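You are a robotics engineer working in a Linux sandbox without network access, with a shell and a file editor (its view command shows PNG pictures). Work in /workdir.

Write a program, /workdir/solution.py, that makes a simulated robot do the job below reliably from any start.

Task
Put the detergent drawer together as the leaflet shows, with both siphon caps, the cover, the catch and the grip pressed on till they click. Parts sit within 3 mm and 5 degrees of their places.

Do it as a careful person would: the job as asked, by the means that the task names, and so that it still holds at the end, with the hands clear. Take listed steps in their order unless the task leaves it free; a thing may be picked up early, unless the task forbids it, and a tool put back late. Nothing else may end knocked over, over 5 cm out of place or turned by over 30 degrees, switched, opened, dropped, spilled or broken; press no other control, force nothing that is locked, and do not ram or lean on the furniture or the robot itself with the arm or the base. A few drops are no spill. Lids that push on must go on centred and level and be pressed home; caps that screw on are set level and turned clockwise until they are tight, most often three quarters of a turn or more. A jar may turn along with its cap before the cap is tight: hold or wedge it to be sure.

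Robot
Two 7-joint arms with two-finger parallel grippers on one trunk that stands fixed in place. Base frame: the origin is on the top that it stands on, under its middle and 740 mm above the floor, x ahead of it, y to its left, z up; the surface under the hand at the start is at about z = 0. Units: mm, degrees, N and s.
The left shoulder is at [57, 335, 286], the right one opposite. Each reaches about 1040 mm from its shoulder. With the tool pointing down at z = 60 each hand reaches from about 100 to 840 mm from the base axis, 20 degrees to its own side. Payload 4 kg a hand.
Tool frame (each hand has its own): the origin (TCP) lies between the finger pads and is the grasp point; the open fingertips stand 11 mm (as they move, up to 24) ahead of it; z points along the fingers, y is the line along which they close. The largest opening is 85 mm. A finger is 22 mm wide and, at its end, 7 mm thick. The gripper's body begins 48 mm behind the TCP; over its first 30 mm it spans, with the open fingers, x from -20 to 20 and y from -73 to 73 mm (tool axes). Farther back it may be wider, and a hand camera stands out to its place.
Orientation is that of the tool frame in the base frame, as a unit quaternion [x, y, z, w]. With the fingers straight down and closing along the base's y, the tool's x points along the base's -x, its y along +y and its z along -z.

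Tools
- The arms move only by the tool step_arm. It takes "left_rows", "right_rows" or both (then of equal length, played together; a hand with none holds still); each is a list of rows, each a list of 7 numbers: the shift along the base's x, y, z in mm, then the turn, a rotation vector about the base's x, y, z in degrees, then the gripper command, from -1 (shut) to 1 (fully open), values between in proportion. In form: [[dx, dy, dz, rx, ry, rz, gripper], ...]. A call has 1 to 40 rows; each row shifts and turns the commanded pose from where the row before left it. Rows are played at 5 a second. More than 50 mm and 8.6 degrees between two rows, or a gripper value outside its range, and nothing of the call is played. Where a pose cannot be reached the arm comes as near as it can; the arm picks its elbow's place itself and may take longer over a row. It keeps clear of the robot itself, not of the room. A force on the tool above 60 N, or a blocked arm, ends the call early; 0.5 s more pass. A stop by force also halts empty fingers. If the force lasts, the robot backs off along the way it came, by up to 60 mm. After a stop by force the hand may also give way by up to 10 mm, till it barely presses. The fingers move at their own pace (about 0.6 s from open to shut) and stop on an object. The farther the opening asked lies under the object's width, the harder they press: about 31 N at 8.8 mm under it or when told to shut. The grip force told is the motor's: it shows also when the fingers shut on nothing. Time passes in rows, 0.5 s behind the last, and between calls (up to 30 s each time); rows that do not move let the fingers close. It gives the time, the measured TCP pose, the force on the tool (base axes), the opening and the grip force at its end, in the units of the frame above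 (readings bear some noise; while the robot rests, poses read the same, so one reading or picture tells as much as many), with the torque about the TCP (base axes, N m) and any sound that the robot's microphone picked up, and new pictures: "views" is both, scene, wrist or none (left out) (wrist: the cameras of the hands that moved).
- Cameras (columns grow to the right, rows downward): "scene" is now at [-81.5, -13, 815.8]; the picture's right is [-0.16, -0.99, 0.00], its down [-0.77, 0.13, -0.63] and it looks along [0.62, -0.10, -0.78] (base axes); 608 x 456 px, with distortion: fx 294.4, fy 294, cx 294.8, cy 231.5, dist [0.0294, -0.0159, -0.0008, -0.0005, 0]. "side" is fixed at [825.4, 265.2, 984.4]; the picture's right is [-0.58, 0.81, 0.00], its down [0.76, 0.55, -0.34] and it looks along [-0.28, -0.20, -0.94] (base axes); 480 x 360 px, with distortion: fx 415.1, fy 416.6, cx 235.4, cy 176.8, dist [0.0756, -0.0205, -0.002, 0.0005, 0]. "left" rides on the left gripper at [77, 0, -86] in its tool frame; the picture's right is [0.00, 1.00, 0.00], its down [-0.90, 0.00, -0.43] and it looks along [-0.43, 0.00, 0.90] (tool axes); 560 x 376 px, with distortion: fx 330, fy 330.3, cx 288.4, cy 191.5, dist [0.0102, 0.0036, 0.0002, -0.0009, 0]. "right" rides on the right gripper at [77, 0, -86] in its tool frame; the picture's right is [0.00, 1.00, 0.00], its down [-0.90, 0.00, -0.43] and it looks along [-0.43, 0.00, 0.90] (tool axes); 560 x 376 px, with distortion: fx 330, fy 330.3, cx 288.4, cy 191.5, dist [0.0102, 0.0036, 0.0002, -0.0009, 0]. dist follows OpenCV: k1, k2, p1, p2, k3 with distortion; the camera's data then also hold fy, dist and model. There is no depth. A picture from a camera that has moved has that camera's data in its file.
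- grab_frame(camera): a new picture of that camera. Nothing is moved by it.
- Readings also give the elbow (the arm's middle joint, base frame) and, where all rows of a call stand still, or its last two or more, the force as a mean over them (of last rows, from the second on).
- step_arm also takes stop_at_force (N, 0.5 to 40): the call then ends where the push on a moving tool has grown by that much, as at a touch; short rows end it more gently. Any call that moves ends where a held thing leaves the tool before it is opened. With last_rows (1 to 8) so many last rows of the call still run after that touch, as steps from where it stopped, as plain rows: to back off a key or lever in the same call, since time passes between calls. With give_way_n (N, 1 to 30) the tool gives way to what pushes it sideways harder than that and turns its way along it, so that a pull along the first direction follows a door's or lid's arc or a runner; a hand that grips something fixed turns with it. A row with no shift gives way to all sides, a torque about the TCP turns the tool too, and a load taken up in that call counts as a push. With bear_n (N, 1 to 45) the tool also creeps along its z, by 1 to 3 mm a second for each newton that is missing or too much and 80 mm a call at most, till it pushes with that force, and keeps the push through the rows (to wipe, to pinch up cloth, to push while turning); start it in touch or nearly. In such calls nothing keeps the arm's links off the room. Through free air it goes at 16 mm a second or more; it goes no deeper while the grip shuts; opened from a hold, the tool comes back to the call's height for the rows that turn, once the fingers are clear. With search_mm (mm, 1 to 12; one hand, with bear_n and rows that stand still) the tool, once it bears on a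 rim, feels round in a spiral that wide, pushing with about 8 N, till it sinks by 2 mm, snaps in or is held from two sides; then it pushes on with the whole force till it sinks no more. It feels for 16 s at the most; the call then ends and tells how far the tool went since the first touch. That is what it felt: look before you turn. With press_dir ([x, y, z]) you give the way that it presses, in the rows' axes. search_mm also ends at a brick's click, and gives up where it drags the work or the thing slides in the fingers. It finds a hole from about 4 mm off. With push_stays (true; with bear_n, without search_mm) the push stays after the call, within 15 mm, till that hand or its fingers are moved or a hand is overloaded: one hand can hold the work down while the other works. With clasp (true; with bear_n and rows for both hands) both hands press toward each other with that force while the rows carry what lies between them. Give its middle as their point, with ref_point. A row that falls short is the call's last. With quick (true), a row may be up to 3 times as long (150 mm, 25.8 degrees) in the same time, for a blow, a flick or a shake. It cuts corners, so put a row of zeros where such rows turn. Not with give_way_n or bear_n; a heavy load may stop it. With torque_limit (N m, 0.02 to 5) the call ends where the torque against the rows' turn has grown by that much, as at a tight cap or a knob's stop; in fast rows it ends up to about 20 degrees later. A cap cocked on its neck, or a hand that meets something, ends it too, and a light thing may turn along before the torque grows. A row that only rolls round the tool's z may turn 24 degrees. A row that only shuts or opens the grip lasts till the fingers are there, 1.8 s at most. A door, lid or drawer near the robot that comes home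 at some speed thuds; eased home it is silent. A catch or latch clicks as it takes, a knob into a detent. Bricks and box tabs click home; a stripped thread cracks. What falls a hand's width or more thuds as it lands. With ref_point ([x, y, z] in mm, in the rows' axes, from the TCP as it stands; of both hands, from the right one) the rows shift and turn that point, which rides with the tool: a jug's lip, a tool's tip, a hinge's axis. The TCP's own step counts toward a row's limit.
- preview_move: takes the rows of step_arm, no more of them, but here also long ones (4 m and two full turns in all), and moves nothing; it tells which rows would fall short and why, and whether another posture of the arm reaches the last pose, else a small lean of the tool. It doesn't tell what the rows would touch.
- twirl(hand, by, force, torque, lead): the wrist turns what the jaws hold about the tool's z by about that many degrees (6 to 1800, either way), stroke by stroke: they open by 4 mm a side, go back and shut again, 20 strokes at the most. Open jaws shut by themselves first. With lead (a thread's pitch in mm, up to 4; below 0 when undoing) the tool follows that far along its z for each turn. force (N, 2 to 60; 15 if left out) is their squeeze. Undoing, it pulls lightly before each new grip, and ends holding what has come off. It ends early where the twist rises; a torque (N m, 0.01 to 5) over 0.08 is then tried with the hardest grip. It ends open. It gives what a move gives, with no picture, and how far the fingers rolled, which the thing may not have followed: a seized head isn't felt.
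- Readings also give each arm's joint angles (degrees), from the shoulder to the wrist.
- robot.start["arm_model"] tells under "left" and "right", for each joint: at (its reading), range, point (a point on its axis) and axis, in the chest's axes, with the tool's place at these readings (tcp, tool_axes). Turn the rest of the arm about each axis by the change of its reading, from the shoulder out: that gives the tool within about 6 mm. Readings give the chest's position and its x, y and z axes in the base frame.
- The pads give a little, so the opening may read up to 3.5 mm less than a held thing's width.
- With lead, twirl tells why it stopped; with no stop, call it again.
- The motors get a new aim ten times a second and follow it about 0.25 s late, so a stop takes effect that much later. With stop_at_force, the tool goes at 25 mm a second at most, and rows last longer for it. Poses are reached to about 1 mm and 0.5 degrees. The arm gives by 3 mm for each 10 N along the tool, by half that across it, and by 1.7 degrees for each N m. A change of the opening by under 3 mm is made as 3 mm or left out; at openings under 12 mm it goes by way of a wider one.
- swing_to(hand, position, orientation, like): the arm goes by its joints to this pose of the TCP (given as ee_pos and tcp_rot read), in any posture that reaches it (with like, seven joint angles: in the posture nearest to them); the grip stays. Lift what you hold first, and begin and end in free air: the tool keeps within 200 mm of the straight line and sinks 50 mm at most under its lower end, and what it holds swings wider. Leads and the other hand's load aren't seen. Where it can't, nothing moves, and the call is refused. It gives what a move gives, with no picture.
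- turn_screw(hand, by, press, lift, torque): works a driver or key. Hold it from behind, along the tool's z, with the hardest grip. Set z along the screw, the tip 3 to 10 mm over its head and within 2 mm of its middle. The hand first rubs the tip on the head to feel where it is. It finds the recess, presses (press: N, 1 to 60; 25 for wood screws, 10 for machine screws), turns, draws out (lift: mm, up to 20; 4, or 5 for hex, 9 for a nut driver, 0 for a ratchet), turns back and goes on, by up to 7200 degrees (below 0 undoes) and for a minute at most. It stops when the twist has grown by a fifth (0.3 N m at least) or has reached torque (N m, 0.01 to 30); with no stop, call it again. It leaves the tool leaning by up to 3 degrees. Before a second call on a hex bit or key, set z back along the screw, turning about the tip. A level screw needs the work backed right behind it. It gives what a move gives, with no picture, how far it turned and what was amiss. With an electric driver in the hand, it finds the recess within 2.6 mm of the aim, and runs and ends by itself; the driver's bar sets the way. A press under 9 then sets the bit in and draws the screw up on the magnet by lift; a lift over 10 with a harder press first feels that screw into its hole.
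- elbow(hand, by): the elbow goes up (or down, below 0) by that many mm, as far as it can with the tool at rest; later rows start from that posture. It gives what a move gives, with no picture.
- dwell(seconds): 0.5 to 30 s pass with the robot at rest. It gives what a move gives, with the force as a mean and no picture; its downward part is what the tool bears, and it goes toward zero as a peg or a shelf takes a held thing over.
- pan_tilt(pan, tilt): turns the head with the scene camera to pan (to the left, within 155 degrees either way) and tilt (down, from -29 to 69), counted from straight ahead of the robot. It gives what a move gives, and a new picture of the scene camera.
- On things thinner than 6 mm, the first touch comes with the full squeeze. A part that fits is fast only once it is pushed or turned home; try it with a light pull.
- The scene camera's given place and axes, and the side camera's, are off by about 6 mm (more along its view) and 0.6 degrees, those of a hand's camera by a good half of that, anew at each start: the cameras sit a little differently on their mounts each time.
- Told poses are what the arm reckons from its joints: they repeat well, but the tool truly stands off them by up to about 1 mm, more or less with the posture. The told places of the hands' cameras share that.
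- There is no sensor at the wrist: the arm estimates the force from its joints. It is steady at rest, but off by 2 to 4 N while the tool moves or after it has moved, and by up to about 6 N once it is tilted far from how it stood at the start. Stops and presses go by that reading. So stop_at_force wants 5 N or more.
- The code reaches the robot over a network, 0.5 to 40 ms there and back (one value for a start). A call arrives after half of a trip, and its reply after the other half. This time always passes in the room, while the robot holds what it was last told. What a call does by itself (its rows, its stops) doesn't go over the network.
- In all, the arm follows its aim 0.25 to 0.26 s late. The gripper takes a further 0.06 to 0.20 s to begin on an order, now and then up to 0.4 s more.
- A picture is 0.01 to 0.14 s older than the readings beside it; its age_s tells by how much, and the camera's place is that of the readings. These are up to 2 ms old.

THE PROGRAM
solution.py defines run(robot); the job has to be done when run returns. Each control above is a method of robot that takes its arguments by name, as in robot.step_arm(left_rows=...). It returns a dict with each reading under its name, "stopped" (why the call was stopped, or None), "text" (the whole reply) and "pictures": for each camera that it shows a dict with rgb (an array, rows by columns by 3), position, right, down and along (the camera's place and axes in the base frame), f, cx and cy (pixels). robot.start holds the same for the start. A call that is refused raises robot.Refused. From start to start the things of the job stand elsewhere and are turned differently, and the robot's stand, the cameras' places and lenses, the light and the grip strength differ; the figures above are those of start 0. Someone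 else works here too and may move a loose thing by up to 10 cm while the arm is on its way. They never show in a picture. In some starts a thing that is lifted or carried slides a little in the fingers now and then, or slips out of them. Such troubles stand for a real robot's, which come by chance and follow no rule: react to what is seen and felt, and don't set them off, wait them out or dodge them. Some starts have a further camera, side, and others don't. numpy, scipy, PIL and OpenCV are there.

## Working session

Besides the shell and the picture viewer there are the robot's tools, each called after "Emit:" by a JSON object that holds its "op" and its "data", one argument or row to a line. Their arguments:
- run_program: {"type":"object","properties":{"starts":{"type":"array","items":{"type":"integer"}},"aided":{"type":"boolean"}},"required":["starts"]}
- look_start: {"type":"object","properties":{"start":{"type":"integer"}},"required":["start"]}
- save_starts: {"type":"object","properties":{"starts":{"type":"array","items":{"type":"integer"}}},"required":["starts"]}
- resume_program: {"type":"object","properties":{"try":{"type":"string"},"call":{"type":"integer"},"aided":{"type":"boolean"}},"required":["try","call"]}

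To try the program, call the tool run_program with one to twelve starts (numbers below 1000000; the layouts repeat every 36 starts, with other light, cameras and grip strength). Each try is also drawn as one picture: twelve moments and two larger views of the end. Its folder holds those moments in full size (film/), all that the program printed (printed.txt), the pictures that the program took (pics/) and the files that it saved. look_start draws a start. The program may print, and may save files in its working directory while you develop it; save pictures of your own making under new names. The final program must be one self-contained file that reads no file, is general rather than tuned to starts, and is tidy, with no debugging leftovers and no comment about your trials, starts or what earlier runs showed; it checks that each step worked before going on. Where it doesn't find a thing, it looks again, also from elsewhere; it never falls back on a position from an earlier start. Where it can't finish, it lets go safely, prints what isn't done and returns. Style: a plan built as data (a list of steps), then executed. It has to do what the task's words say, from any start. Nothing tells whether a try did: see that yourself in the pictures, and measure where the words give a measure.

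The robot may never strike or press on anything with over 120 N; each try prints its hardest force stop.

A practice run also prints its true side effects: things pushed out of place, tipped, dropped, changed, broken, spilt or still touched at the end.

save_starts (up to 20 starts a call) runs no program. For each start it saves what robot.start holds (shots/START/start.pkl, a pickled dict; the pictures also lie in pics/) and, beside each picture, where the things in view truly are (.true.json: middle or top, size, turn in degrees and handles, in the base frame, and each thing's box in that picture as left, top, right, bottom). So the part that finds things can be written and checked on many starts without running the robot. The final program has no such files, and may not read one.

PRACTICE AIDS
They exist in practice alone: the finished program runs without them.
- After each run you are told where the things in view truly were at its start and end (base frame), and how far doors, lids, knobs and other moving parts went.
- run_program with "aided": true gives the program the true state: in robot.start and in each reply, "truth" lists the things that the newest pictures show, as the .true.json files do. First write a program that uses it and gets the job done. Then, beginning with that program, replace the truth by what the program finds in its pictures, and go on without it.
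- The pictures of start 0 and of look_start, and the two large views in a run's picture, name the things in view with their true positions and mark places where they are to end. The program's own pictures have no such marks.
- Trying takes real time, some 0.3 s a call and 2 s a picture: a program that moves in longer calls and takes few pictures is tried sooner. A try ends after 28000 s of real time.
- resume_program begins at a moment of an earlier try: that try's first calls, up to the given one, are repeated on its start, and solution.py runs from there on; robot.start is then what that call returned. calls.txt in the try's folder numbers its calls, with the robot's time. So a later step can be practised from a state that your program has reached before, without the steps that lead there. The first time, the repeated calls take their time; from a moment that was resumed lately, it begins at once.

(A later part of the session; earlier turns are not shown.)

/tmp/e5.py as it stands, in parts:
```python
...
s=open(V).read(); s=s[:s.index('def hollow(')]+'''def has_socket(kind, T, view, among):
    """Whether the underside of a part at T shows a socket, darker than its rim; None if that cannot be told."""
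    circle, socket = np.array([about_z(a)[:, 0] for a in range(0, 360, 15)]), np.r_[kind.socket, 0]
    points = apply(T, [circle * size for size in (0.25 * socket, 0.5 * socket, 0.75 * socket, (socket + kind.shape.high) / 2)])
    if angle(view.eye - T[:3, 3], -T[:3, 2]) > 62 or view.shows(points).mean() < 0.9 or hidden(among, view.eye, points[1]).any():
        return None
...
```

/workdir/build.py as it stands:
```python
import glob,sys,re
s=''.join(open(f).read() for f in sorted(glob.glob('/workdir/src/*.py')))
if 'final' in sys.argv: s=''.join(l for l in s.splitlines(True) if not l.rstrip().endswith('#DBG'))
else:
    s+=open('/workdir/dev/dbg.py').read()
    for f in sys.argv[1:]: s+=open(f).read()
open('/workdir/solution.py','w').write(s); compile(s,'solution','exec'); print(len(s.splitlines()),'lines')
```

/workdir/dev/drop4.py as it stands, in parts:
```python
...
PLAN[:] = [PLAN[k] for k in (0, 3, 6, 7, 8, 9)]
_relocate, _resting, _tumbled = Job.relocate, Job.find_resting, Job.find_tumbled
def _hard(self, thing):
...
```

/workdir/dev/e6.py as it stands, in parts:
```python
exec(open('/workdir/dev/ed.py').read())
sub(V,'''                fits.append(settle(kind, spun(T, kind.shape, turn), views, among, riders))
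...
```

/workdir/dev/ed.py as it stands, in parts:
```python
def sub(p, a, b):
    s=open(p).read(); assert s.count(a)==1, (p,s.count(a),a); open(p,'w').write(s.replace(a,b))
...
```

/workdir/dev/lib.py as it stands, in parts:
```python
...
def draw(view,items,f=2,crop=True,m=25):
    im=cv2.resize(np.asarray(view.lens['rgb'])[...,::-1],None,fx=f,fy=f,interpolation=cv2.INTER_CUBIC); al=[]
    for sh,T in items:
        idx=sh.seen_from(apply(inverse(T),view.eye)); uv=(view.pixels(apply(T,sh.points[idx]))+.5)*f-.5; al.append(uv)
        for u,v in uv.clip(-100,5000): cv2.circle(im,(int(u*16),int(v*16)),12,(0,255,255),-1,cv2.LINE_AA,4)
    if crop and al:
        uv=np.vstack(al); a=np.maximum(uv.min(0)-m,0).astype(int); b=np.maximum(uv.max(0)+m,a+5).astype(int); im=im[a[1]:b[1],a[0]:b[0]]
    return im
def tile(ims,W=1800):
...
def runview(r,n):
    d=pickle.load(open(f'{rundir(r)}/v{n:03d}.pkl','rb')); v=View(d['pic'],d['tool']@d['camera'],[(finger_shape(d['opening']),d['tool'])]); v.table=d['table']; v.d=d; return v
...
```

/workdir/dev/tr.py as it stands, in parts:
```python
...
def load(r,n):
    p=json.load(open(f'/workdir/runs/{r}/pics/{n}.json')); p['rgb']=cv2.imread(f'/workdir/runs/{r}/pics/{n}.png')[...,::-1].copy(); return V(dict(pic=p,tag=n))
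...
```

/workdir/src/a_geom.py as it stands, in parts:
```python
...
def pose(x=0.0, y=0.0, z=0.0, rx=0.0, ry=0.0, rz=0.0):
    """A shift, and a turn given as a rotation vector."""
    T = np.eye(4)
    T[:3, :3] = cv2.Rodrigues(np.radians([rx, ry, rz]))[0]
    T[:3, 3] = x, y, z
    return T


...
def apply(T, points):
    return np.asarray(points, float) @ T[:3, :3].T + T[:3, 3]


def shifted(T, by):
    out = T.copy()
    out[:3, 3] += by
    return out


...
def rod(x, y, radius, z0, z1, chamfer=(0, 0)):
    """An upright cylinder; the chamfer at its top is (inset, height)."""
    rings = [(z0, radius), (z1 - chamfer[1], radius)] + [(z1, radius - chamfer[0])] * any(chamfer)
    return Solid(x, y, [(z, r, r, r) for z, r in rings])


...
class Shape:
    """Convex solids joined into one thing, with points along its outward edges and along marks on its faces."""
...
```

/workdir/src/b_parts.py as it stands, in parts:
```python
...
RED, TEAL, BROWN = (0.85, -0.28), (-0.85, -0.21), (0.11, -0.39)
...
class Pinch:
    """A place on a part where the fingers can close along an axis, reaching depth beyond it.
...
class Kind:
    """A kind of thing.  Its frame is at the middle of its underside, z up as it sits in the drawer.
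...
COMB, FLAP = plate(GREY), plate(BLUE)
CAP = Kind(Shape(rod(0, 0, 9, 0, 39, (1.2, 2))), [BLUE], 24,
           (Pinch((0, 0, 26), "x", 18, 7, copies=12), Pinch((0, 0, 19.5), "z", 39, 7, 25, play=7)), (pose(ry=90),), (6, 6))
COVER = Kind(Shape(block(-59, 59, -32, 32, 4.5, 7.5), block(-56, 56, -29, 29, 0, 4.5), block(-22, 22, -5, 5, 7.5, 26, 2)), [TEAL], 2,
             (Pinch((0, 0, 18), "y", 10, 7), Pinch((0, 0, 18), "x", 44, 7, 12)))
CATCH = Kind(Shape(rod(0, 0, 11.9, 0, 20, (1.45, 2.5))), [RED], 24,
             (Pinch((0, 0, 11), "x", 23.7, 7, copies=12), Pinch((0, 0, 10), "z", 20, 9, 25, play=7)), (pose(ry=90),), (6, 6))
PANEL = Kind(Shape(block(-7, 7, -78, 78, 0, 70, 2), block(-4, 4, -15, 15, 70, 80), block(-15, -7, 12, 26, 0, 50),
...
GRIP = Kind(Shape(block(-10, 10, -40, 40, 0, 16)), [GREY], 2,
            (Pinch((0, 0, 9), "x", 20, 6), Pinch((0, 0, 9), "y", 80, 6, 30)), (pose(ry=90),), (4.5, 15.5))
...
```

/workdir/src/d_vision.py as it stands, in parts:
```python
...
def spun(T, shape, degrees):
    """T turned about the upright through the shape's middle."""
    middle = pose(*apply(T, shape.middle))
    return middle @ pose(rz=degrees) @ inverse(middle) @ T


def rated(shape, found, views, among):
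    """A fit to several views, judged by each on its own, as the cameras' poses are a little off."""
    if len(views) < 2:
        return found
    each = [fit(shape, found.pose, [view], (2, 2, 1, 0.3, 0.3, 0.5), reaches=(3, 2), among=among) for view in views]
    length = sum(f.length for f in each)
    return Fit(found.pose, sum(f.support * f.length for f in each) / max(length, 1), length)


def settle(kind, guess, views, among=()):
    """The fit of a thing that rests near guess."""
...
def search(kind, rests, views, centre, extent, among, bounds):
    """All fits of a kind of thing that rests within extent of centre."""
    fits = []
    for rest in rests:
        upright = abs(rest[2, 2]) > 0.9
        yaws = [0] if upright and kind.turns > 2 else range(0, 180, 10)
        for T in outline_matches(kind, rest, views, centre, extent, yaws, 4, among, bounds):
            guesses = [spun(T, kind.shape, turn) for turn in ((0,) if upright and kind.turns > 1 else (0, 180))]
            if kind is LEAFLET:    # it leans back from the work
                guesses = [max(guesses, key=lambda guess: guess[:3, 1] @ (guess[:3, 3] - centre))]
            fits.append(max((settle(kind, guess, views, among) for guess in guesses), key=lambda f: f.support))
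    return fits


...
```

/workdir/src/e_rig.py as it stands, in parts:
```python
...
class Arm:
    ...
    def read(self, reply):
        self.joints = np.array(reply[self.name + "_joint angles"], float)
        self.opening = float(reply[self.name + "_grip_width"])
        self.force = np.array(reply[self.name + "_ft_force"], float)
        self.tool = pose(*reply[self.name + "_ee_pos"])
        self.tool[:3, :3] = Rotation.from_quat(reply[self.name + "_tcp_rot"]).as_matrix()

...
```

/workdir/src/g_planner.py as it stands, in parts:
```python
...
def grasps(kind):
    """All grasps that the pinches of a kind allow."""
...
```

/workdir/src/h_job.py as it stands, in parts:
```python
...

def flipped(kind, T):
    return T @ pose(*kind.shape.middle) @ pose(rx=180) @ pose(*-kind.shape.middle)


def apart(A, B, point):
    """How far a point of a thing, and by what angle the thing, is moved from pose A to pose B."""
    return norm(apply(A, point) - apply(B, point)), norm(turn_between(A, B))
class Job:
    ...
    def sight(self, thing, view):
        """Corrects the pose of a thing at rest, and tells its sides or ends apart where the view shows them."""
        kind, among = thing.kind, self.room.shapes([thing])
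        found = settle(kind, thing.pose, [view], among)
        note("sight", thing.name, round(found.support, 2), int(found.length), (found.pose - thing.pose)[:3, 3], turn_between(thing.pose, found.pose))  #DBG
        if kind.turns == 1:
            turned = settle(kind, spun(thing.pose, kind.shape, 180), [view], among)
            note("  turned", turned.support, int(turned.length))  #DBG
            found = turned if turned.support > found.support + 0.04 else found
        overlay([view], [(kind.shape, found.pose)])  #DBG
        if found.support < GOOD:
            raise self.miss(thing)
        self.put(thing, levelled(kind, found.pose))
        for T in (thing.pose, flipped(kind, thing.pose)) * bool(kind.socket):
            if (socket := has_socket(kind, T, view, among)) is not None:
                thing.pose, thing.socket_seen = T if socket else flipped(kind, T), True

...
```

```bash
cd /workdir && cat dev/ed.py && cat > /tmp/g.py <<'E'
exec(open('/workdir/dev/lib.py').read())
print(len(grasps(CAP)),len(grasps(CATCH)))
E
python /tmp/g.py; python - <<'E'
exec(open('/workdir/dev/ed.py').read())
sub(B,"rod(0, 0, 9, 0, 39, (1.2, 2))","rod(0, 0, 8.85, 0, 38.8, (1, 1.2))")
sub(B,"rod(0, 0, 11.9, 0, 20, (1.45, 2.5))","rod(0, 0, 11.7, 0.4, 19.6, (1.4, 1.8))")
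E
python /tmp/g.py; cat src/g_planner.py | sed -n 1,255p
```

```text
def sub(p, a, b):
    s=open(p).read(); assert s.count(a)==1, (p,s.count(a),a); open(p,'w').write(s.replace(a,b))
def between(p, a, b, new):
    s=open(p).read(); i=s.index(a); j=s.index(b,i+1) if b else len(s); open(p,'w').write(s[:i]+new+s[j:])
A,B,C,V,E,F,G,H,I=['/workdir/src/'+n+'.py' for n in 'a_geom b_parts c_kin d_vision e_rig f_room g_planner h_job i_plan'.split()]
14496 14400
14304 11420


# ---------------------------------------------------------------- choosing hands and grasps

SPREAD = 14        # how much wider than a part the fingers open
APPROACH = 60      # how far before a part the hand stops to look
LIFT = 75          # how high a part is lifted off the table
REGRASP_COST = 22
SWITCH_COST = 5


@dataclass
class Seat:
    """A part's place on the body.  The part meets its guide mouth above there, and may be let go of loose above."""
    pose: np.ndarray
    mouth: float
    loose: float
    click: bool = False
    overhangs: bool = False

    @property
    def entered(self):
        """The height below which the part is in its guide."""
        return max(self.mouth - 10, self.mouth / 2 + 0.75)


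@dataclass
class Stance:
    """Postures for taking or leaving a part: at it, backed off along the fingers, and moved clear by lift."""
    at: np.ndarray
    back: np.ndarray
    up: np.ndarray
    lift: np.ndarray


@dataclass
class Grasp:
    """The tool's pose in a part's frame, the width that the fingers close on, and how far they are open before.

    The grasps of one group differ in depth only.
    """
    tool: np.ndarray
    width: float
    opening: float
    cost: float
    group: int
    makeshift: bool = False


@dataclass
class Move:
    """One carry of a part.  Without take, the part is in the hand already."""
    arm: Arm
    grasp: Grasp
    take: Stance
    leave: Stance
    target: np.ndarray
    seated: bool
    cost: float


@functools.cache
def grasps(kind):
    """All grasps that the pinches of a kind allow."""
    found = []
    face = np.array([(x, 0, -z) for x in np.arange(-10.5, 11, 1.0) for z in np.arange(0.5, 30, 1.0)])
    for number, pinch in enumerate(kind.pinches):
        opening = min(pinch.width + SPREAD, 85)
        balls = gripper_balls(opening, pinch.width)
        place = pose(*pinch.point) @ {"x": pose(rz=90), "y": pose(), "z": pose(rx=90)}[pinch.axis]
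        offsets = np.unique(np.linspace(-pinch.play, pinch.play, 5))
        for group, (flip, lean, offset) in enumerate(itertools.product((0, 180), np.arange(-180, 180, 7.5), offsets)):
            for depth in pinch.depth - np.arange(0, 11, 1.25):
                tip = place @ pose(rz=flip) @ pose(ry=180 + lean) @ pose(offset, 0, depth)
                area = min((kind.shape.distance(apply(tip, face + (0, side * (pinch.width / 2 - 0.4), 0))) < 0).sum() for side in (-1, 1))
                T = tip @ pose(z=-fingertip(pinch.width))
                if area > pinch.area and (kind.shape.distance(apply(T, balls[:, :3])) - balls[:, 3]).min() > 1:
                    end_on = max(22 - angle((T @ NOMINAL_CAMERA)[:3, 3], (0, 0, 1)), 0)
                    cost = pinch.cost + 250 / area + 0.3 * (pinch.depth - depth + abs(offset)) + 0.7 * end_on
                    found += [Grasp(pose(rz=180 * k / pinch.copies) @ T, pinch.width, opening, cost, group + 500 * k + 10000 * number)
                              for k in range(pinch.copies)]
    return found


def makeshift_grasps(thing, room, seed):
    """Grasps of a part just as it lies, however crowded: the fingers close across it wherever they can get to."""
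    shape, random, found = thing.kind.shape, np.random.default_rng(seed), []
    filling, volume = apply(thing.pose, shape.filling[0]), shape.filling[1]
    for group in range(12000):
        down = random.normal((0, 0, -1), random.choice((0.04, 0.15, 0.5)))
        axes = (thing.pose[:3, 2], unit(np.cross(thing.pose[:3, 2], down))) if thing.kind.turns > 2 else thing.pose[:3, :3].T
        skew = random.normal(0, random.choice((0.01, 0.2)), 3) * (1, 1, 0.3)
        across = unit(random.choice(axes) + skew) * random.choice((-1, 1))
        down = unit(down - (down @ across) * across)
        tip = pose(*random.choice(filling))
        tip[:3, :3] = np.c_[np.cross(across, down), across, down]
        tip = tip @ pose(random.uniform(-9, 9), 0, random.uniform(0, 5))
        x, y, z = apply(inverse(tip), filling).T
        y, beside = (y[(abs(x) < half) & (abs(z + 15) < 15)] for half in (11, 17))
        if down[2] > -0.5 or len(y) < 8 or np.ptp(y) > 76 or (area := len(y) * volume / np.ptp(y)) < 25:
            continue
        width, spread = np.ptp(y) + 0.5, random.choice((7, 9, SPREAD))
        tool = tip @ pose(0, (y.min() + y.max()) / 2, -fingertip(width))
        balls = placed(gripper_balls(min(width + spread, 85), width), tool)
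        if (shape.distance(apply(inverse(thing.pose), balls[:, :3])) - balls[:, 3]).min() > 1 and room.gap(
                placed(between_fingers(min(width + spread, 85), width), tool), [thing]) > 0:
            gap = min(room.gap(balls, [thing]), (balls @ (0, 0, 1, -1)).min() + 1, 7)
            lever = norm(np.cross(filling.mean(0) - tip[:3, 3], across))
            cost = 1000 / area + lever / 4 + 30 * norm(skew) + (SPREAD - spread) - 4 * gap + 6 * (np.ptp(beside) - np.ptp(y))
            found += [Grasp(inverse(thing.pose) @ tool, width, min(width + spread, 85), cost, group, True)] * bool(gap > 1.5)
    return sorted(found, key=lambda grasp: grasp.cost)[:150]


def load_balls(kind):
    points = kind.shape.points[::len(kind.shape.points) // 70 + 1]
    return np.c_[points, np.zeros(len(points))]


def reach_cost(arm, tools):
    """A first guess at how hard these tool poses are to reach; infinite where they are out of reach."""
    wrists = tools[:, :3, 3] - arm.chain.hand * tools[:, :3, 2] - arm.chain.shoulder
    near, far = norm(wrists), norm(wrists + (0, 0, 80))
    cost = np.clip((far - 690) / 8, 0, None) + np.clip((300 - near) / 15, 0, None)
    return np.where((np.maximum(near, far) < 728) & (np.minimum(near, far) > 255) & (tools[:, 2, 2] < -0.4), cost, np.inf)


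def tilt(tools):
    return np.degrees(np.arccos(np.clip(-tools[..., 2, 2], -1, 1)))


def shunned(avoid, arm, tool):
    """Whether that arm has already failed at a pose like this."""
    return any(arm is a and norm(turn_between(tool, T)) < 20 and norm((tool - T)[:3, 3]) < 90 for a, T in avoid)


class Planner:
    """Finds the next carry that brings a part to its seat by one of the choices of grasp, if need be by way of the table."""

    def __init__(self, room, thing, choices, body, seat, arm, avoid):
        self.room, self.thing, self.seat, self.arm, self.avoid = room, thing, seat, arm, avoid
        self.grasps = choices + ([Grasp(inverse(arm.hold.seen), arm.opening, min(arm.opening + SPREAD, 85), np.inf, -1, True)] if arm.hold else [])
        self.tools, self.widths, self.costs, self.groups, self.makeshift = (
            np.array([getattr(grasp, name) for grasp in self.grasps]) for name in ("tool", "width", "cost", "group", "makeshift"))
        self.tips = fingertip(self.widths)
        self.seats = [body.pose @ seat.pose @ pose(rz=360 * k / thing.kind.turns) for k in range(thing.kind.turns)]
        self.seat_costs = {arm: [self.guess(arm, raised(T, seat.loose), True) for T in self.seats] for arm in room.arms}
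        self.rests, self.stances = thing.kind.rests[thing.kind in (COMB, FLAP):], {}

    def guess(self, arm, T, seated=False):
        """A first guess at the cost of each grasp of the part at pose T."""
        tools = T @ self.tools
        lowest = tools[:, 2, 3] + self.tips * tools[:, 2, 2] - 11 * abs(tools[:, 2, 0]) - (self.widths / 2 + 14) * abs(tools[:, 2, 1])
        clear = np.where(self.makeshift, lowest > -4, (lowest > -0.2) & (abs(tools[:, 2, 1]) < 0.3))
        for side, offset in self.room.walls:
            clear &= (tools[:, :3, 3] - arm.chain.hand * tools[:, :3, 2]) @ side < offset - 55
        leaning = (tilt(tools) / 7.5) ** 2 + ((tilt(tools) - 45).clip(0) / 2) ** 2 if seated else (tilt(tools) / 15) ** 2
        return np.where(clear, reach_cost(arm, tools) + leaning + (12 * tools[:, 2, 1]) ** 2 + 8 * (lowest < 1), np.inf)

    def stance(self, arm, T, grasp, seated):
        key = arm, T.tobytes(), grasp
        if key not in self.stances:
            tool = raised(T, self.seat.loose * seated) @ self.tools[grasp]
            rise = max(self.seat.mouth - self.seat.loose + 30, 50) if seated else LIFT
            hand = gripper_balls(min(self.widths[grasp] + 0.6 * SPREAD, 85) if seated else self.grasps[grasp].opening, self.widths[grasp])
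            way_in = np.vstack([placed(hand, tool @ pose(z=-d)) for d in (0, 20, 40)])
            upward = seated or self.room.gap(placed(hand, raised(tool, rise)), [self.thing]) > 1.5
            lift, postures = rise * (np.array([0, 0, 1]) if upward else -tool[:3, 2]), None
            if not shunned(self.avoid, arm, tool) and self.room.gap(way_in, [self.thing]) > 1.5:
                postures = self.room.posture(arm, tool, hand, (tool @ pose(z=-APPROACH), shifted(tool, lift)), [self.thing])
            self.stances[key] = postures and Stance(*postures, lift)
        return self.stances[key]

    def moves(self, source, targets, seated, last_arm):
        """The carries from source (None: the hand) to any of targets, the cheapest first."""
        options = []
        for arm in self.room.arms:
            if source is None:
                taking = np.where((self.groups < 0) & (arm is last_arm), 0, np.inf)
            else:
                taking = self.guess(arm, source) + self.costs + SWITCH_COST * (arm is not last_arm)
            for k, target in enumerate(targets):
                cost = taking + (self.seat_costs[arm][k] if seated else self.guess(arm, target))
                order = np.argsort(cost)[:np.isfinite(cost).sum()]
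                ahead = 0 if seated or not len(order) else self.outlook(target)
                options += [(cost[g] + ahead, cost[g], arm, g, target) for g in order[np.unique(self.groups[order], return_index=True)[1]]]
        for _, cost, arm, grasp, target in sorted(options, key=lambda option: option[0])[:6000]:
            take = None if source is None else self.stance(arm, source, grasp, False)
            leave = (take or source is None) and self.stance(arm, target, grasp, seated)
            if leave:
                swing = abs(leave.up - (take.up if take else arm.joints)).max()
                yield Move(arm, self.grasps[grasp], take, leave, target, seated, cost + swing / 30)

    def outlook(self, T):
        """A first guess at the cost of going on from pose T to the seat."""
        direct = min((self.guess(arm, T) + self.costs + np.min(self.seat_costs[arm], 0)).min() for arm in self.room.arms)
        way = norm((T - self.seats[0])[:2, 3]) + norm((T - self.thing.pose)[:2, 3])
        return (0 if self.makeshift.all() else min(direct, 100 + 40 * (1 - T[2, 2]))) + way / 100

    def spots(self, rests):
        """Poses in which the part can be put down on the bare table in one of rests."""
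        kind, room = self.thing.kind, self.room
        places = [u * room.along + w * room.across for u in range(150, 760, 25) for w in range(-250, 301, 25)]
        gaps = [room.gap(np.array([[*place[:2], z, kind.shape.radius] for z in (5, 25)]), [self.thing]) for place in places]
        chosen = []
        for gap, place in sorted(zip(gaps, places), key=lambda p: norm(p[1] - self.thing.middle) / 12 - p[0]):
            if gap > 12 and all(norm(place - other) > 90 for other in chosen):
                chosen.append(place)
        poses = []
        for rest in rests:
            for place, yaw in itertools.product(chosen[:8], range(0, 360, 15 if rest[2, 2] > 0.9 and kind.turns > 2 else 30)):
                T = pose(rz=yaw) @ rest
                poses.append(shifted(T, place - apply(T, kind.shape.middle) * (1, 1, 0)))
        return poses

    def stops(self, source, rests, last_arm):
        """The cheapest carries from source to the table, each to another place or with another end up."""
        tried = []
        for move in self.moves(source, self.spots(rests), False, last_arm):
            if all(norm((move.target - T)[:3, 3]) > 1 or angle(move.target[:3, 2], T[:3, 2]) > 1 for T in tried):
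                tried.append(move.target)
                yield move

    def best(self, source, last_arm, stops):
        """The first carry of the cheapest way found with at most so many stops, and the whole way's cost."""
        direct = min(itertools.islice(self.moves(source, self.seats, True, last_arm), 12), key=lambda move: move.cost, default=None)
        best = (direct, direct.cost) if direct else (None, np.inf)
        if stops and best[1] > REGRASP_COST + 10:
            for move in itertools.islice(self.stops(source, self.rests, last_arm), 6):
                cost = move.cost + REGRASP_COST + self.best(move.target, move.arm, stops - 1)[1]
                if cost < np.inf:
                    return (move, cost) if cost < best[1] else best
        return best

    def put_away(self, onward=None):
        """A move that takes the part, from the hand or from where it lies, to a free spot; or None.

        It prefers a spot from which the planner onward finds a way to the seat.  If nothing else serves, the part is
        left as it lies, though it may topple.
        """
        kind, source, found = self.thing.kind, None if self.arm.hold else self.thing.pose, None
        rolled = [rest @ pose(rz=roll) for rest in kind.rests[1:] for roll in np.arange(0, 360, max(360 / kind.turns, 30))[1:]]
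        for rests in (self.rests, rolled, [kind.rests[0], kind.grounded(self.thing.pose)]):
            for move in itertools.islice(self.stops(source, rests, self.arm), 6):
                if not onward or onward.best(move.target, move.arm, 1)[0]:
                    return move
                found = found or move
        return found

    def next_move(self):
        """The move to make now, or None."""
        if self.arm.hold:
            return (None if self.arm.hold.poor else self.best(None, self.arm, 0)[0]) or self.put_away()
        if self.thing.pose[2, 2] < -0.7:
            return self.put_away(self)
        return self.best(self.thing.pose, self.arm, 1)[0] or self.best(self.thing.pose, self.arm, 2)[0]
```

```bash
cd /workdir && python - <<'E'
exec(open('/workdir/dev/ed.py').read())
sub(B,'''Pinch((0, 0, 26), "x", 18, 7, copies=12), Pinch((0, 0, 19.5), "z", 39, 7, 25, play=7)''','''Pinch((0, 0, 26), "x", 17.7, 7, copies=12), Pinch((0, 0, 19.4), "z", 38.8, 7, 25, play=7)''')
sub(B,'''Pinch((0, 0, 11), "x", 23.7, 7, copies=12), Pinch((0, 0, 10), "z", 20, 9, 25, play=7)''','''Pinch((0, 0, 11), "x", 23.3, 7, copies=12), Pinch((0, 0, 10), "z", 19.2, 9, 25, play=7)''')
E
python /tmp/g.py; sed -n 113,172p runs/029_start70/log.txt | cut -c1-170
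```

```text
14544 14400
[233 470s] DROP release catch [413.75 401.54  85.39]
[235 472s] TROUBLE the release catch was dropped for a test
[238 476s] detect release catch []
[238 476s]   (view 51 )
[242 482s] detect release catch [(0.65, 32, array([404., 487.,  10.])), (0.65, 32, array([404., 487.,  10.])), (0.65, 32, array([404., 487.,  10.]))]
[242 482s]   (view 52 )
[242 482s] MOVE release catch left 0 0 23.7 37.7 False True [332.82 496.61  38.86]
[246 487s] sight release catch 0.54 283 [-1.52 -0.68  0.1 ] [-0.07 -0.07  0.  ]
[246 487s]   (view 53 )
[246 487s] TROUBLE the release catch is not where it was
[251 495s] measure 0.94 0.88 2511 [0.24 0.17 0.48] [ 0.19 -0.21  0.01] -1.0
[251 495s]   (view 54 )
[255 502s] measure 0.93 0.91 1992 [ 0.36 -0.52  0.38] [ 0.03  0.06 -0.11] -0.62
[255 502s]   (view 55 )
[259 509s] measure 0.89 0.8 2623 [-0.69  0.68 -0.12] [0.17 0.27 0.  ] -0.74
[259 509s]   (view 56 )
[262 513s] measure 0.92 0.85 2273 [ 0.13 -0.16 -0.16] [ 0.06 -0.18  0.05] -0.91
[262 513s]   (view 57 )
[262 513s] detect release catch [(0.63, 136, array([404., 486.,  10.])), (0.63, 136, array([404., 486.,  10.]))]
[262 513s]   (view 54 55 56 57 )
[262 513s] tumbled [(0.59, 105, array([403., 487.,  14.]), 24), (0.63, 140, array([404., 486.,  12.]), 1), (0.59, 106, array([405., 486.,  14.]), 23)]
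[262 513s]   (view 54 55 56 57 )
[262 513s] MOVE release catch left 0 0 23.7 37.7 False True [332.76 496.45  38.94]
[266 525s] sight release catch 0.58 283 [-0.82  0.36  0.09] [ 0.01 -0.09 -0.  ]
[266 525s]   (view 58 )
[266 525s] TROUBLE the release catch is not where it was
[270 531s] measure 0.94 0.87 2436 [0.09 0.   0.12] [-0.15 -0.12  0.05] -0.79
[270 531s]   (view 59 )
[274 538s] measure 0.92 0.89 2008 [ 0.23 -0.48  0.07] [-0.06  0.02 -0.07] -0.72
[274 538s]   (view 60 )
[278 546s] measure 0.9 0.84 2577 [-0.32  0.42  0.1 ] [ 0.06  0.28 -0.03] -0.62
[278 546s]   (view 61 )
[281 550s] measure 0.92 0.84 2320 [-0.22  0.01 -0.27] [ 0.16 -0.17  0.04] -0.89
[281 550s]   (view 62 )
[281 550s] detect release catch [(0.62, 129, array([404., 486.,  10.])), (0.62, 129, array([404., 486.,  10.]))]
[281 550s]   (view 59 60 61 62 )
[281 550s] tumbled [(0.62, 131, array([404., 486.,  13.]), 1), (0.59, 103, array([405., 486.,  14.]), 22), (0.59, 103, array([405., 486.,  14.]), 21)]
[281 550s]   (view 59 60 61 62 )
[281 550s] MOVE release catch left 0 0 23.7 37.7 False True [332.53 496.39  38.94]
[285 566s] sight release catch 0.55 283 [-0.86  0.18  0.1 ] [ 0.01 -0.11 -0.  ]
[285 566s]   (view 63 )
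[285 566s] TROUBLE the release catch is not where it was
[289 573s] measure 0.93 0.86 2472 [0.31 0.18 0.54] [-0.09 -0.12  0.05] -0.35
[289 573s]   (view 64 )
[293 580s] measure 0.94 0.91 1961 [ 0.33 -0.67 -0.26] [-0.14 -0.04 -0.08] -0.61
[293 580s]   (view 65 )
[297 588s] measure 0.87 0.77 2605 [-0.13  0.33 -0.07] [0.06 0.3  0.03] -0.67
[297 588s]   (view 66 )
[300 595s] measure 0.93 0.87 2295 [-0.42  0.27 -0.13] [ 0.18 -0.15  0.03] -0.81
[300 595s]   (view 67 )
[300 595s] detect release catch [(0.61, 126, array([404., 486.,  10.])), (0.61, 126, array([404., 486.,  10.]))]
[300 595s]   (view 64 65 66 67 )
[300 595s] tumbled [(0.61, 115, array([405., 486.,  14.]), 23), (0.61, 124, array([404., 486.,  13.]), 5), (0.62, 130, array([404., 486.,  12.]), 1)]
[300 595s]   (view 64 65 66 67 )
[300 595s] MOVE release catch left 0 0 23.7 37.7 False True [332.64 496.52  39.03]
[304 611s] sight release catch 0.6 283 [-1.15  0.01  0.11] [-0.   -0.12 -0.  ]
[304 611s]   (view 68 )
[304 611s] hole 0.87
[304 611s] TROUBLE the release catch lies otherwise than planned
[304 611s] MOVE release catch left 37 52 23.7 37.7 False False [432.92 489.97  11.86]
```

```bash
cd /workdir && python - <<'E'
exec(open('/workdir/dev/ed.py').read())
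sub(H,'''def flipped(kind, T):
    return T @ pose(*kind.shape.middle) @ pose(rx=180) @ pose(*-kind.shape.middle)


''','')
sub(V,'''def rated(shape, found''','''def flipped(kind, T):
    """T with the thing's top and underside swapped."""
    return T @ pose(*kind.shape.middle) @ pose(rx=180) @ pose(*-kind.shape.middle)


def rated(shape, found''')
sub(V,'''            fits.append(max((settle(kind, guess, views, among) for guess in guesses), key=lambda f: f.support))
''','''            guesses += [flipped(kind, T)] * bool(upright and kind.socket)
            fits.append(max((settle(kind, guess, views, among) for guess in guesses), key=lambda f: f.support - 0.1 * (f.pose[2, 2] < -0.7)))
''')
sub(H,'''        if kind.turns == 1:
            turned = settle(kind, spun(thing.pose, kind.shape, 180), [view], among)
            note("  turned", turned.support, int(turned.length))  #DBG
            found = turned if turned.support > found.support + 0.04 else found
''','''        if kind.turns == 1:
            turned = settle(kind, spun(thing.pose, kind.shape, 180), [view], among)
            note("  turned", turned.support, int(turned.length))  #DBG
            found = turned if turned.support > found.support + 0.04 else found
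        elif kind.socket and not thing.socket_seen and found.support < 0.7:
            turned = settle(kind, flipped(kind, thing.pose), [view], among)
            note("  flipped", turned.support, int(turned.length))  #DBG
            found = turned if turned.support > found.support + 0.1 else found
''')
E
cat > dev/t47.py <<'E'
exec(open('/workdir/dev/lib.py').read())
def note(*a): pass
for r,ns in (('29.70',[52]),('29.70',[53]),('29.70',[54,55,56,57]),('29.70',[68])):
    vs=[runview(r,n) for n in ns]
    fs=search(CATCH,CATCH.rests,vs,np.array([404,486,0.]),130,[],[])
    print(r,ns,[(round(f.support,2),round(f.pose[2,2],1),apply(f.pose,CATCH.shape.middle).round(1)) for f in sorted(fs,key=lambda f:-f.score)[:3]])
    for T in (pose(404,486.5,0),flipped(CATCH,pose(404,486.5,0))): print('   ',round(settle(CATCH,T,vs).support,2),end='')
    print()
# survey views of ordinary starts: upright must win
import os
for d in sorted(glob.glob('/workdir/runs/028_start*')):
    r='28.'+d.split('start')[1]; th=dict(pickle.load(open(d+'/room.pkl','rb'))[1]); vs=[runview(r,n) for n in range(2,8)]
    out=[]
    for nm,k in (('release catch',CATCH),('grip',GRIP),('first siphon cap',CAP)):
        T=th[nm]; out.append((round(settle(k,T,vs).support,2),round(settle(k,flipped(k,T),vs).support,2)))
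    print(r,[(float(a),float(b)) for a,b in out])
E
python dev/t47.py
```

```text
29.70 [52] [(np.float64(0.83), np.float64(1.0), array([404.1, 487.3,   9.6])), (np.float64(0.83), np.float64(1.0), array([404.1, 487.3,   9.6])), (np.float64(0.83), np.float64(1.0), array([404.1, 487.3,   9.6]))]
    0.88    0.89
29.70 [53] [(np.float64(0.62), np.float64(-1.0), array([404.2, 486. ,   9.8])), (np.float64(0.62), np.float64(-1.0), array([404.2, 486. ,   9.8])), (np.float64(0.61), np.float64(-1.0), array([404.2, 486. ,   9.8]))]
    0.52    0.64
29.70 [54, 55, 56, 57] [(np.float64(0.89), np.float64(1.0), array([403.7, 485.7,   9.8])), (np.float64(0.47), np.float64(-0.0), array([404.5, 486.6,  11.7])), (np.float64(0.45), np.float64(0.0), array([403.9, 485.7,  11.7]))]
    0.91    0.93
29.70 [68] [(np.float64(0.7), np.float64(-1.0), array([403.9, 485.9,   9.8])), (np.float64(0.64), np.float64(-1.0), array([404. , 485.9,   9.7])), (np.float64(0.6), np.float64(1.0), array([409.8, 487.4,   9.6]))]
    0.55    0.7
28.43 [(0.98, 0.84), (0.8, 0.8), (0.93, 0.91)]
28.53 [(0.9, 0.83), (0.97, 0.97), (0.97, 0.93)]
28.54 [(0.93, 0.84), (0.79, 0.79), (0.94, 0.94)]
28.56 [(0.94, 0.78), (0.91, 0.91), (0.97, 0.94)]
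28.57 [(0.89, 0.79), (0.8, 0.81), (0.91, 0.91)]
28.58 [(0.98, 0.87), (0.83, 0.83), (0.92, 0.91)]
28.59 [(0.93, 0.87), (0.83, 0.83), (0.92, 0.95)]
28.61 [(0.95, 0.86), (0.8, 0.8), (0.91, 0.9)]
28.63 [(0.95, 0.83), (0.82, 0.83), (0.91, 0.92)]
28.64 [(0.95, 0.84), (0.94, 0.94), (0.96, 0.95)]
28.65 [(0.99, 0.84), (0.89, 0.89), (0.99, 0.94)]
28.66 [(0.91, 0.82), (0.86, 0.86), (0.97, 0.92)]
```

```bash
cd /workdir && cat > dev/t48.py <<'E'
exec(open('/workdir/dev/lib.py').read())
def note(*a): pass
import re
S=[]
for d in sorted(glob.glob('/workdir/runs/02[6-9]_start*')):
    r=f"{int(d.split('/')[-1][:3])}.{d.split('start')[1]}"
    L=open(d+'/log.txt').read().split('\n')
    for i,l in enumerate(L):
        if 'sight release catch' in l:
            n=int(re.search(r'view (\d+)',' '.join(L[i:i+3]))[1]); v=runview(r,n)
            t=[t for t in v.d['truth'] or [] if 'catch' in t['name']]
            if t: S.append((r,n,t[0]['centre'],t[0]['tilt'],t[0]['yaw']))
pickle.dump(S,open('/workdir/dev/catchsights.pkl','wb'))
print([(r,n,t) for r,n,c,t,y in S if t>5], len(S))
ims=[]
for r,n,c,t,y in [s for s in S if s[3]>170][:4]+[s for s in S if s[3]<5][:4]:
    v=runview(r,n); T=pose(c[0],c[1],0); T=flipped(CATCH,T) if t>90 else T
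    f=settle(CATCH,T,[v]); print(r,n,round(f.support,2),apply(f.pose,CATCH.shape.middle),c); ims.append(draw(v,[(CATCH.shape,f.pose)],7,m=30))
cv2.imwrite('/workdir/pics/a.png',tile(ims,1900))
E
python dev/t48.py
```

```text
[('29.10', 42, 180), ('29.10', 43, 180), ('29.10', 47, 90), ('29.10', 52, 90), ('29.10', 53, 90), ('29.67', 42, 90), ('29.67', 43, 90), ('29.67', 86, 90), ('29.67', 87, 90), ('29.68', 42, 180), ('29.68', 47, 180), ('29.68', 52, 180), ('29.68', 57, 180), ('29.68', 58, 180), ('29.68', 66, 180), ('29.69', 38, 90), ('29.69', 43, 90), ('29.69', 44, 90), ('29.69', 55, 90), ('29.69', 60, 90), ('29.69', 65, 90), ('29.69', 70, 90), ('29.69', 76, 90), ('29.69', 77, 90), ('29.70', 44, 28), ('29.70', 73, 90), ('29.70', 74, 90), ('29.71', 44, 90), ('29.71', 45, 90), ('29.71', 48, 90)] 72
29.10 42 0.89 [658.87 281.11  10.19] [659.0, 281.0, 10.0]
29.10 43 0.94 [659.34 281.11   9.99] [659.0, 281.0, 10.0]
29.68 42 0.85 [289.14  99.62  10.16] [290.0, 99.0, 10.0]
29.68 47 0.56 [290.18  99.43  10.17] [290.0, 99.0, 10.0]
26.37 42 0.85 [611.23 462.44  10.06] [611.0, 461.0, 10.0]
26.38 39 0.98 [165.3   86.83  10.06] [166.0, 87.0, 10.0]
26.39 36 0.95 [272.27 165.09  10.08] [273.0, 165.0, 10.0]
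26.39 38 0.83 [227.75 223.09   9.99] [227.0, 224.0, 10.0]
```

View /workdir/pics/a.png

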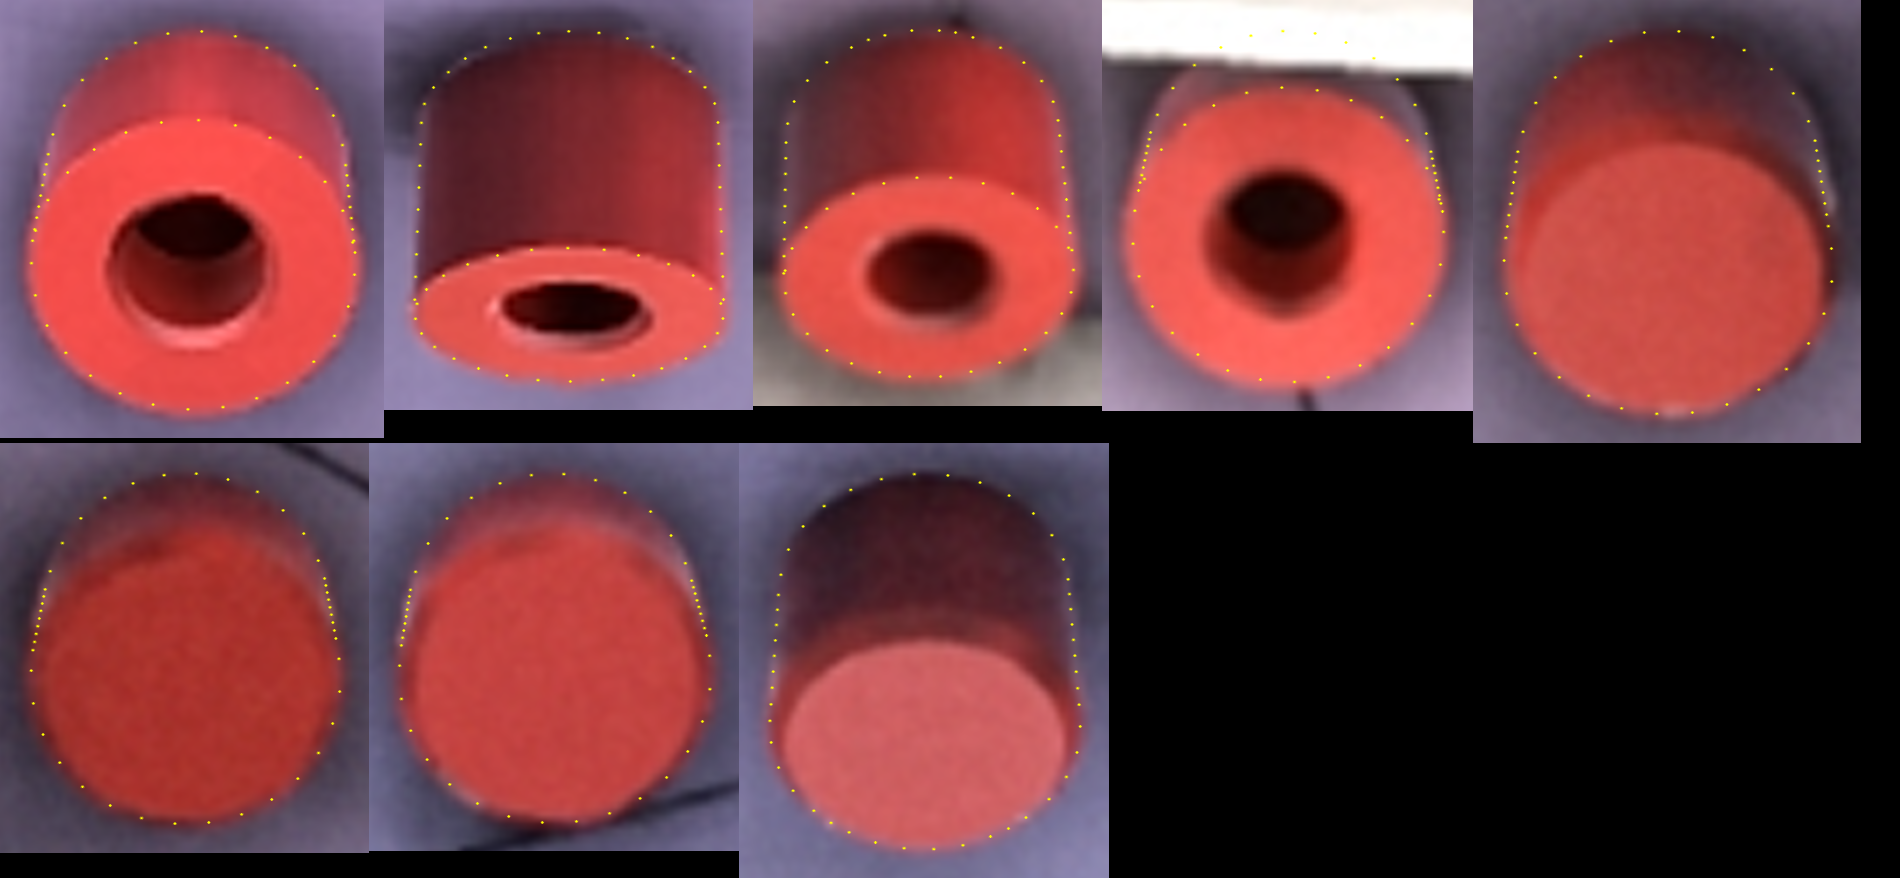

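```bash
cd /workdir && cat > dev/t49.py <<'E'
exec(open('/workdir/dev/lib.py').read())
def note(*a): pass
S=pickle.load(open('/workdir/dev/catchsights.pkl','rb'))
S=[s for s in S if s[3]>170 or s[3]<5]+[('29.70',n,[404,486,10],180,0) for n in (53,58,68)]
S=[(runview(r,n),c,t) for r,n,c,t,y in S if abs(c[2]-10)<2]
for p in eval(sys.argv[1]):
    K=Kind(Shape(rod(0,0,p[0],p[1],p[2],p[3:])),[RED],24); up=[];dn=[];wrong=[]
    for v,c,t in S:
        T=shifted(K.rests[0],(c[0],c[1],0))
        if t>90: dn.append(settle(K,flipped(K,T),[v]).support); wrong.append(settle(K,T,[v]).support)
        else: up.append(settle(K,T,[v]).support)
    print(p,'up %.2f'%np.mean(up),np.sort(up)[:4],'down',np.array(dn),'wrong',np.array(wrong),flush=True)
E
export OMP_NUM_THREADS=1; C="[(11.9,0,20,1.45,2.5),(11.7,0.4,19.6,1.4,1.8),(11.8,1,20,1.4,1.8),(11.85,0.5,19.6,1.45,1.8),(11.9,0.8,19.8,1.5,1.8),(12,0.8,19.8,1.6,2)]"; (python dev/t49.py "$C" > /tmp/c1.txt 2>&1 & python dev/t45.py "[(11.85,0.5,19.6,1.45,1.8),(11.9,0.8,19.8,1.5,1.8),(12,0.8,19.8,1.6,2),(11.8,0,19,1.4,1.8),(11.9,0,19,1.5,1.8)]" > /tmp/c2.txt 2>&1; wait); cat /tmp/c1.txt /tmp/c2.txt
```

```text
(11.9, 0, 20, 1.45, 2.5) up 0.86 [0.66 0.7  0.77 0.79] down [0.99 0.74 0.89 0.84 0.85 0.95 0.81 0.96 0.92 0.93 0.99] wrong [0.67 0.61 0.61 0.54 0.57 0.62 0.55 0.59 0.54 0.57 0.57]
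(11.7, 0.4, 19.6, 1.4, 1.8) up 0.89 [0.7  0.75 0.79 0.81] down [0.82 0.93 0.81 0.53 0.57 0.72 0.8  0.71 0.62 0.61 0.65] wrong [0.68 0.83 0.77 0.59 0.58 0.61 0.86 0.49 0.5  0.52 0.54]
(11.8, 1, 20, 1.4, 1.8) up 0.91 [0.76 0.78 0.8  0.82] down [0.95 0.96 0.89 0.73 0.75 0.87 0.81 0.84 0.75 0.76 0.81] wrong [0.85 0.82 0.7  0.66 0.68 0.6  0.87 0.61 0.56 0.6  0.56]
(11.85, 0.5, 19.6, 1.45, 1.8) up 0.93 [0.74 0.78 0.82 0.85] down [0.98 0.94 0.93 0.81 0.84 0.93 0.85 0.93 0.87 0.87 0.94] wrong [0.96 0.85 0.71 0.73 0.73 0.66 0.9  0.75 0.67 0.7  0.69]
(11.9, 0.8, 19.8, 1.5, 1.8) up 0.93 [0.72 0.76 0.83 0.84] down [0.99 0.95 0.93 0.82 0.83 0.95 0.9  0.94 0.91 0.91 0.97] wrong [0.99 0.84 0.74 0.79 0.8  0.7  0.88 0.83 0.73 0.75 0.76]
(12, 0.8, 19.8, 1.6, 2) up 0.92 [0.7  0.78 0.8  0.83] down [0.99 0.91 0.95 0.84 0.84 0.96 0.95 0.96 0.95 0.93 0.99] wrong [1.   0.82 0.84 0.87 0.88 0.86 0.85 0.93 0.77 0.84 0.88]
[24, 25, 28, 28, 29, 30, 35, 35, 35, 35, 36, 36, 36, 36, 36, 36, 37, 37, 37, 37, 37, 37, 37, 37, 37, 38, 38, 39, 43, 45, 45, 47, 51, 53, 53, 54, 60, 65, 66, 79, 80, 87, 91, 116, 143, 148]
(11.85, 0.5, 19.6, 1.45, 1.8)
  support 0.99 min 0.91  ray mean 0.49  across rms 0.51 max 1.8  ray: 1 -1 0 1 0 1 1 1 1 1 0 0 0 0 1 1 1 -1 1 0 1 1 -0 0 0 1 1 1 1 0 1 1 1 0 1 0 -0 1 -0 -0 1 2 0 1 -0 -0
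(11.9, 0.8, 19.8, 1.5, 1.8)
  support 0.98 min 0.92  ray mean 0.57  across rms 0.40 max 0.9  ray: 1 -0 1 1 1 1 1 1 1 1 1 1 1 0 1 1 1 -1 1 1 1 1 0 1 0 1 1 1 -0 0 1 1 1 0 1 0 -0 0 -0 -0 1 1 0 -0 -0 -0
(12, 0.8, 19.8, 1.6, 2)
  support 0.98 min 0.91  ray mean 0.70  across rms 0.48 max 1.0  ray: 1 -0 1 1 1 1 1 2 1 1 1 1 1 1 -0 1 1 1 1 2 -0 1 0 1 1 1 1 1 -0 1 1 1 1 0 1 1 0 0 0 -0 1 1 0 -0 0 0
(11.8, 0, 19, 1.4, 1.8)
  support 0.99 min 0.91  ray mean -0.09  across rms 0.34 max 1.0  ray: 0 -2 -0 0 -1 0 -0 1 0 0 -0 -0 -0 -1 0 0 0 -0 0 -0 0 -0 -1 -0 -0 0 -0 0 0 -0 -0 0 0 -0 0 -0 -1 0 -1 -0 0 0 -0 1 -0 -0
(11.9, 0, 19, 1.5, 1.8)
  support 0.98 min 0.89  ray mean 0.23  across rms 0.46 max 1.3  ray: 1 -1 0 1 -0 1 0 1 0 0 0 -0 0 -0 1 0 0 0 1 0 1 0 -0 0 -0 1 0 0 0 -0 0 1 0 0 0 -0 0 0 -0 -0 0 0 0 1 -0 0
```

```bash
cd /workdir && python - <<'E'
exec(open('/workdir/dev/ed.py').read())
sub(B,"rod(0, 0, 11.7, 0.4, 19.6, (1.4, 1.8))","rod(0, 0, 11.9, 0, 19, (1.5, 1.8))")
sub(B,'''Pinch((0, 0, 11), "x", 23.3, 7, copies=12), Pinch((0, 0, 10), "z", 19.2, 9, 25, play=7)''','''Pinch((0, 0, 11), "x", 23.7, 7, copies=12), Pinch((0, 0, 9.5), "z", 19, 9, 25, play=7)''')
sub(V,'''            guesses += [flipped(kind, T)] * bool(upright and kind.socket)
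            fits.append(max((settle(kind, guess, views, among) for guess in guesses), key=lambda f: f.support - 0.1 * (f.pose[2, 2] < -0.7)))
''','''            fits.append(max((settle(kind, guess, views, among) for guess in guesses), key=lambda f: f.support))
''')
sub(H,'''        elif kind.socket and not thing.socket_seen and found.support < 0.7:
            turned = settle(kind, flipped(kind, thing.pose), [view], among)
            note("  flipped", turned.support, int(turned.length))  #DBG
            found = turned if turned.support > found.support + 0.1 else found
''','')
E
python /tmp/g.py; python dev/t49.py "[(11.9,0,19,1.5,1.8)]"; diff -r bak/src_11 src | head -50
cat > dev/drop5.py <<'E'
exec_src = None
E
python - <<'E'
s=open('/workdir/dev/drop4.py').read(); s=s[:s.index('_relocate, _resting')]; open('/workdir/dev/drop5.py','w').write(s)
E
python build.py dev/drop5.py
```

```text
14544 14400
(11.9, 0, 19, 1.5, 1.8) up 0.93 [0.72 0.76 0.83 0.84] down [0.99 0.95 0.93 0.82 0.83 0.95 0.9  0.94 0.91 0.91 0.97] wrong [0.99 0.84 0.74 0.79 0.8  0.7  0.88 0.83 0.73 0.75 0.76]
diff -r bak/src_11/b_parts.py src/b_parts.py
98,99c98,99
< CAP = Kind(Shape(rod(0, 0, 9, 0, 39, (1.2, 2))), [BLUE], 24,
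<            (Pinch((0, 0, 26), "x", 18, 7, copies=12), Pinch((0, 0, 19.5), "z", 39, 7, 25, play=7)), (pose(ry=90),), (6, 6))
---
> CAP = Kind(Shape(rod(0, 0, 8.85, 0, 38.8, (1, 1.2))), [BLUE], 24,
>            (Pinch((0, 0, 26), "x", 17.7, 7, copies=12), Pinch((0, 0, 19.4), "z", 38.8, 7, 25, play=7)), (pose(ry=90),), (6, 6))
102,103c102,103
< CATCH = Kind(Shape(rod(0, 0, 11.9, 0, 20, (1.45, 2.5))), [RED], 24,
<              (Pinch((0, 0, 11), "x", 23.7, 7, copies=12), Pinch((0, 0, 10), "z", 20, 9, 25, play=7)), (pose(ry=90),), (6, 6))
---
> CATCH = Kind(Shape(rod(0, 0, 11.9, 0, 19, (1.5, 1.8))), [RED], 24,
>              (Pinch((0, 0, 11), "x", 23.7, 7, copies=12), Pinch((0, 0, 9.5), "z", 19, 9, 25, play=7)), (pose(ry=90),), (6, 6))
diff -r bak/src_11/d_vision.py src/d_vision.py
290a291,295
> def flipped(kind, T):
>     """T with the thing's top and underside swapped."""
>     return T @ pose(*kind.shape.middle) @ pose(rx=180) @ pose(*-kind.shape.middle)
> 
> 
diff -r bak/src_11/h_job.py src/h_job.py
26,29d25
< def flipped(kind, T):
<     return T @ pose(*kind.shape.middle) @ pose(rx=180) @ pose(*-kind.shape.middle)
< 
< 
2063 lines
```

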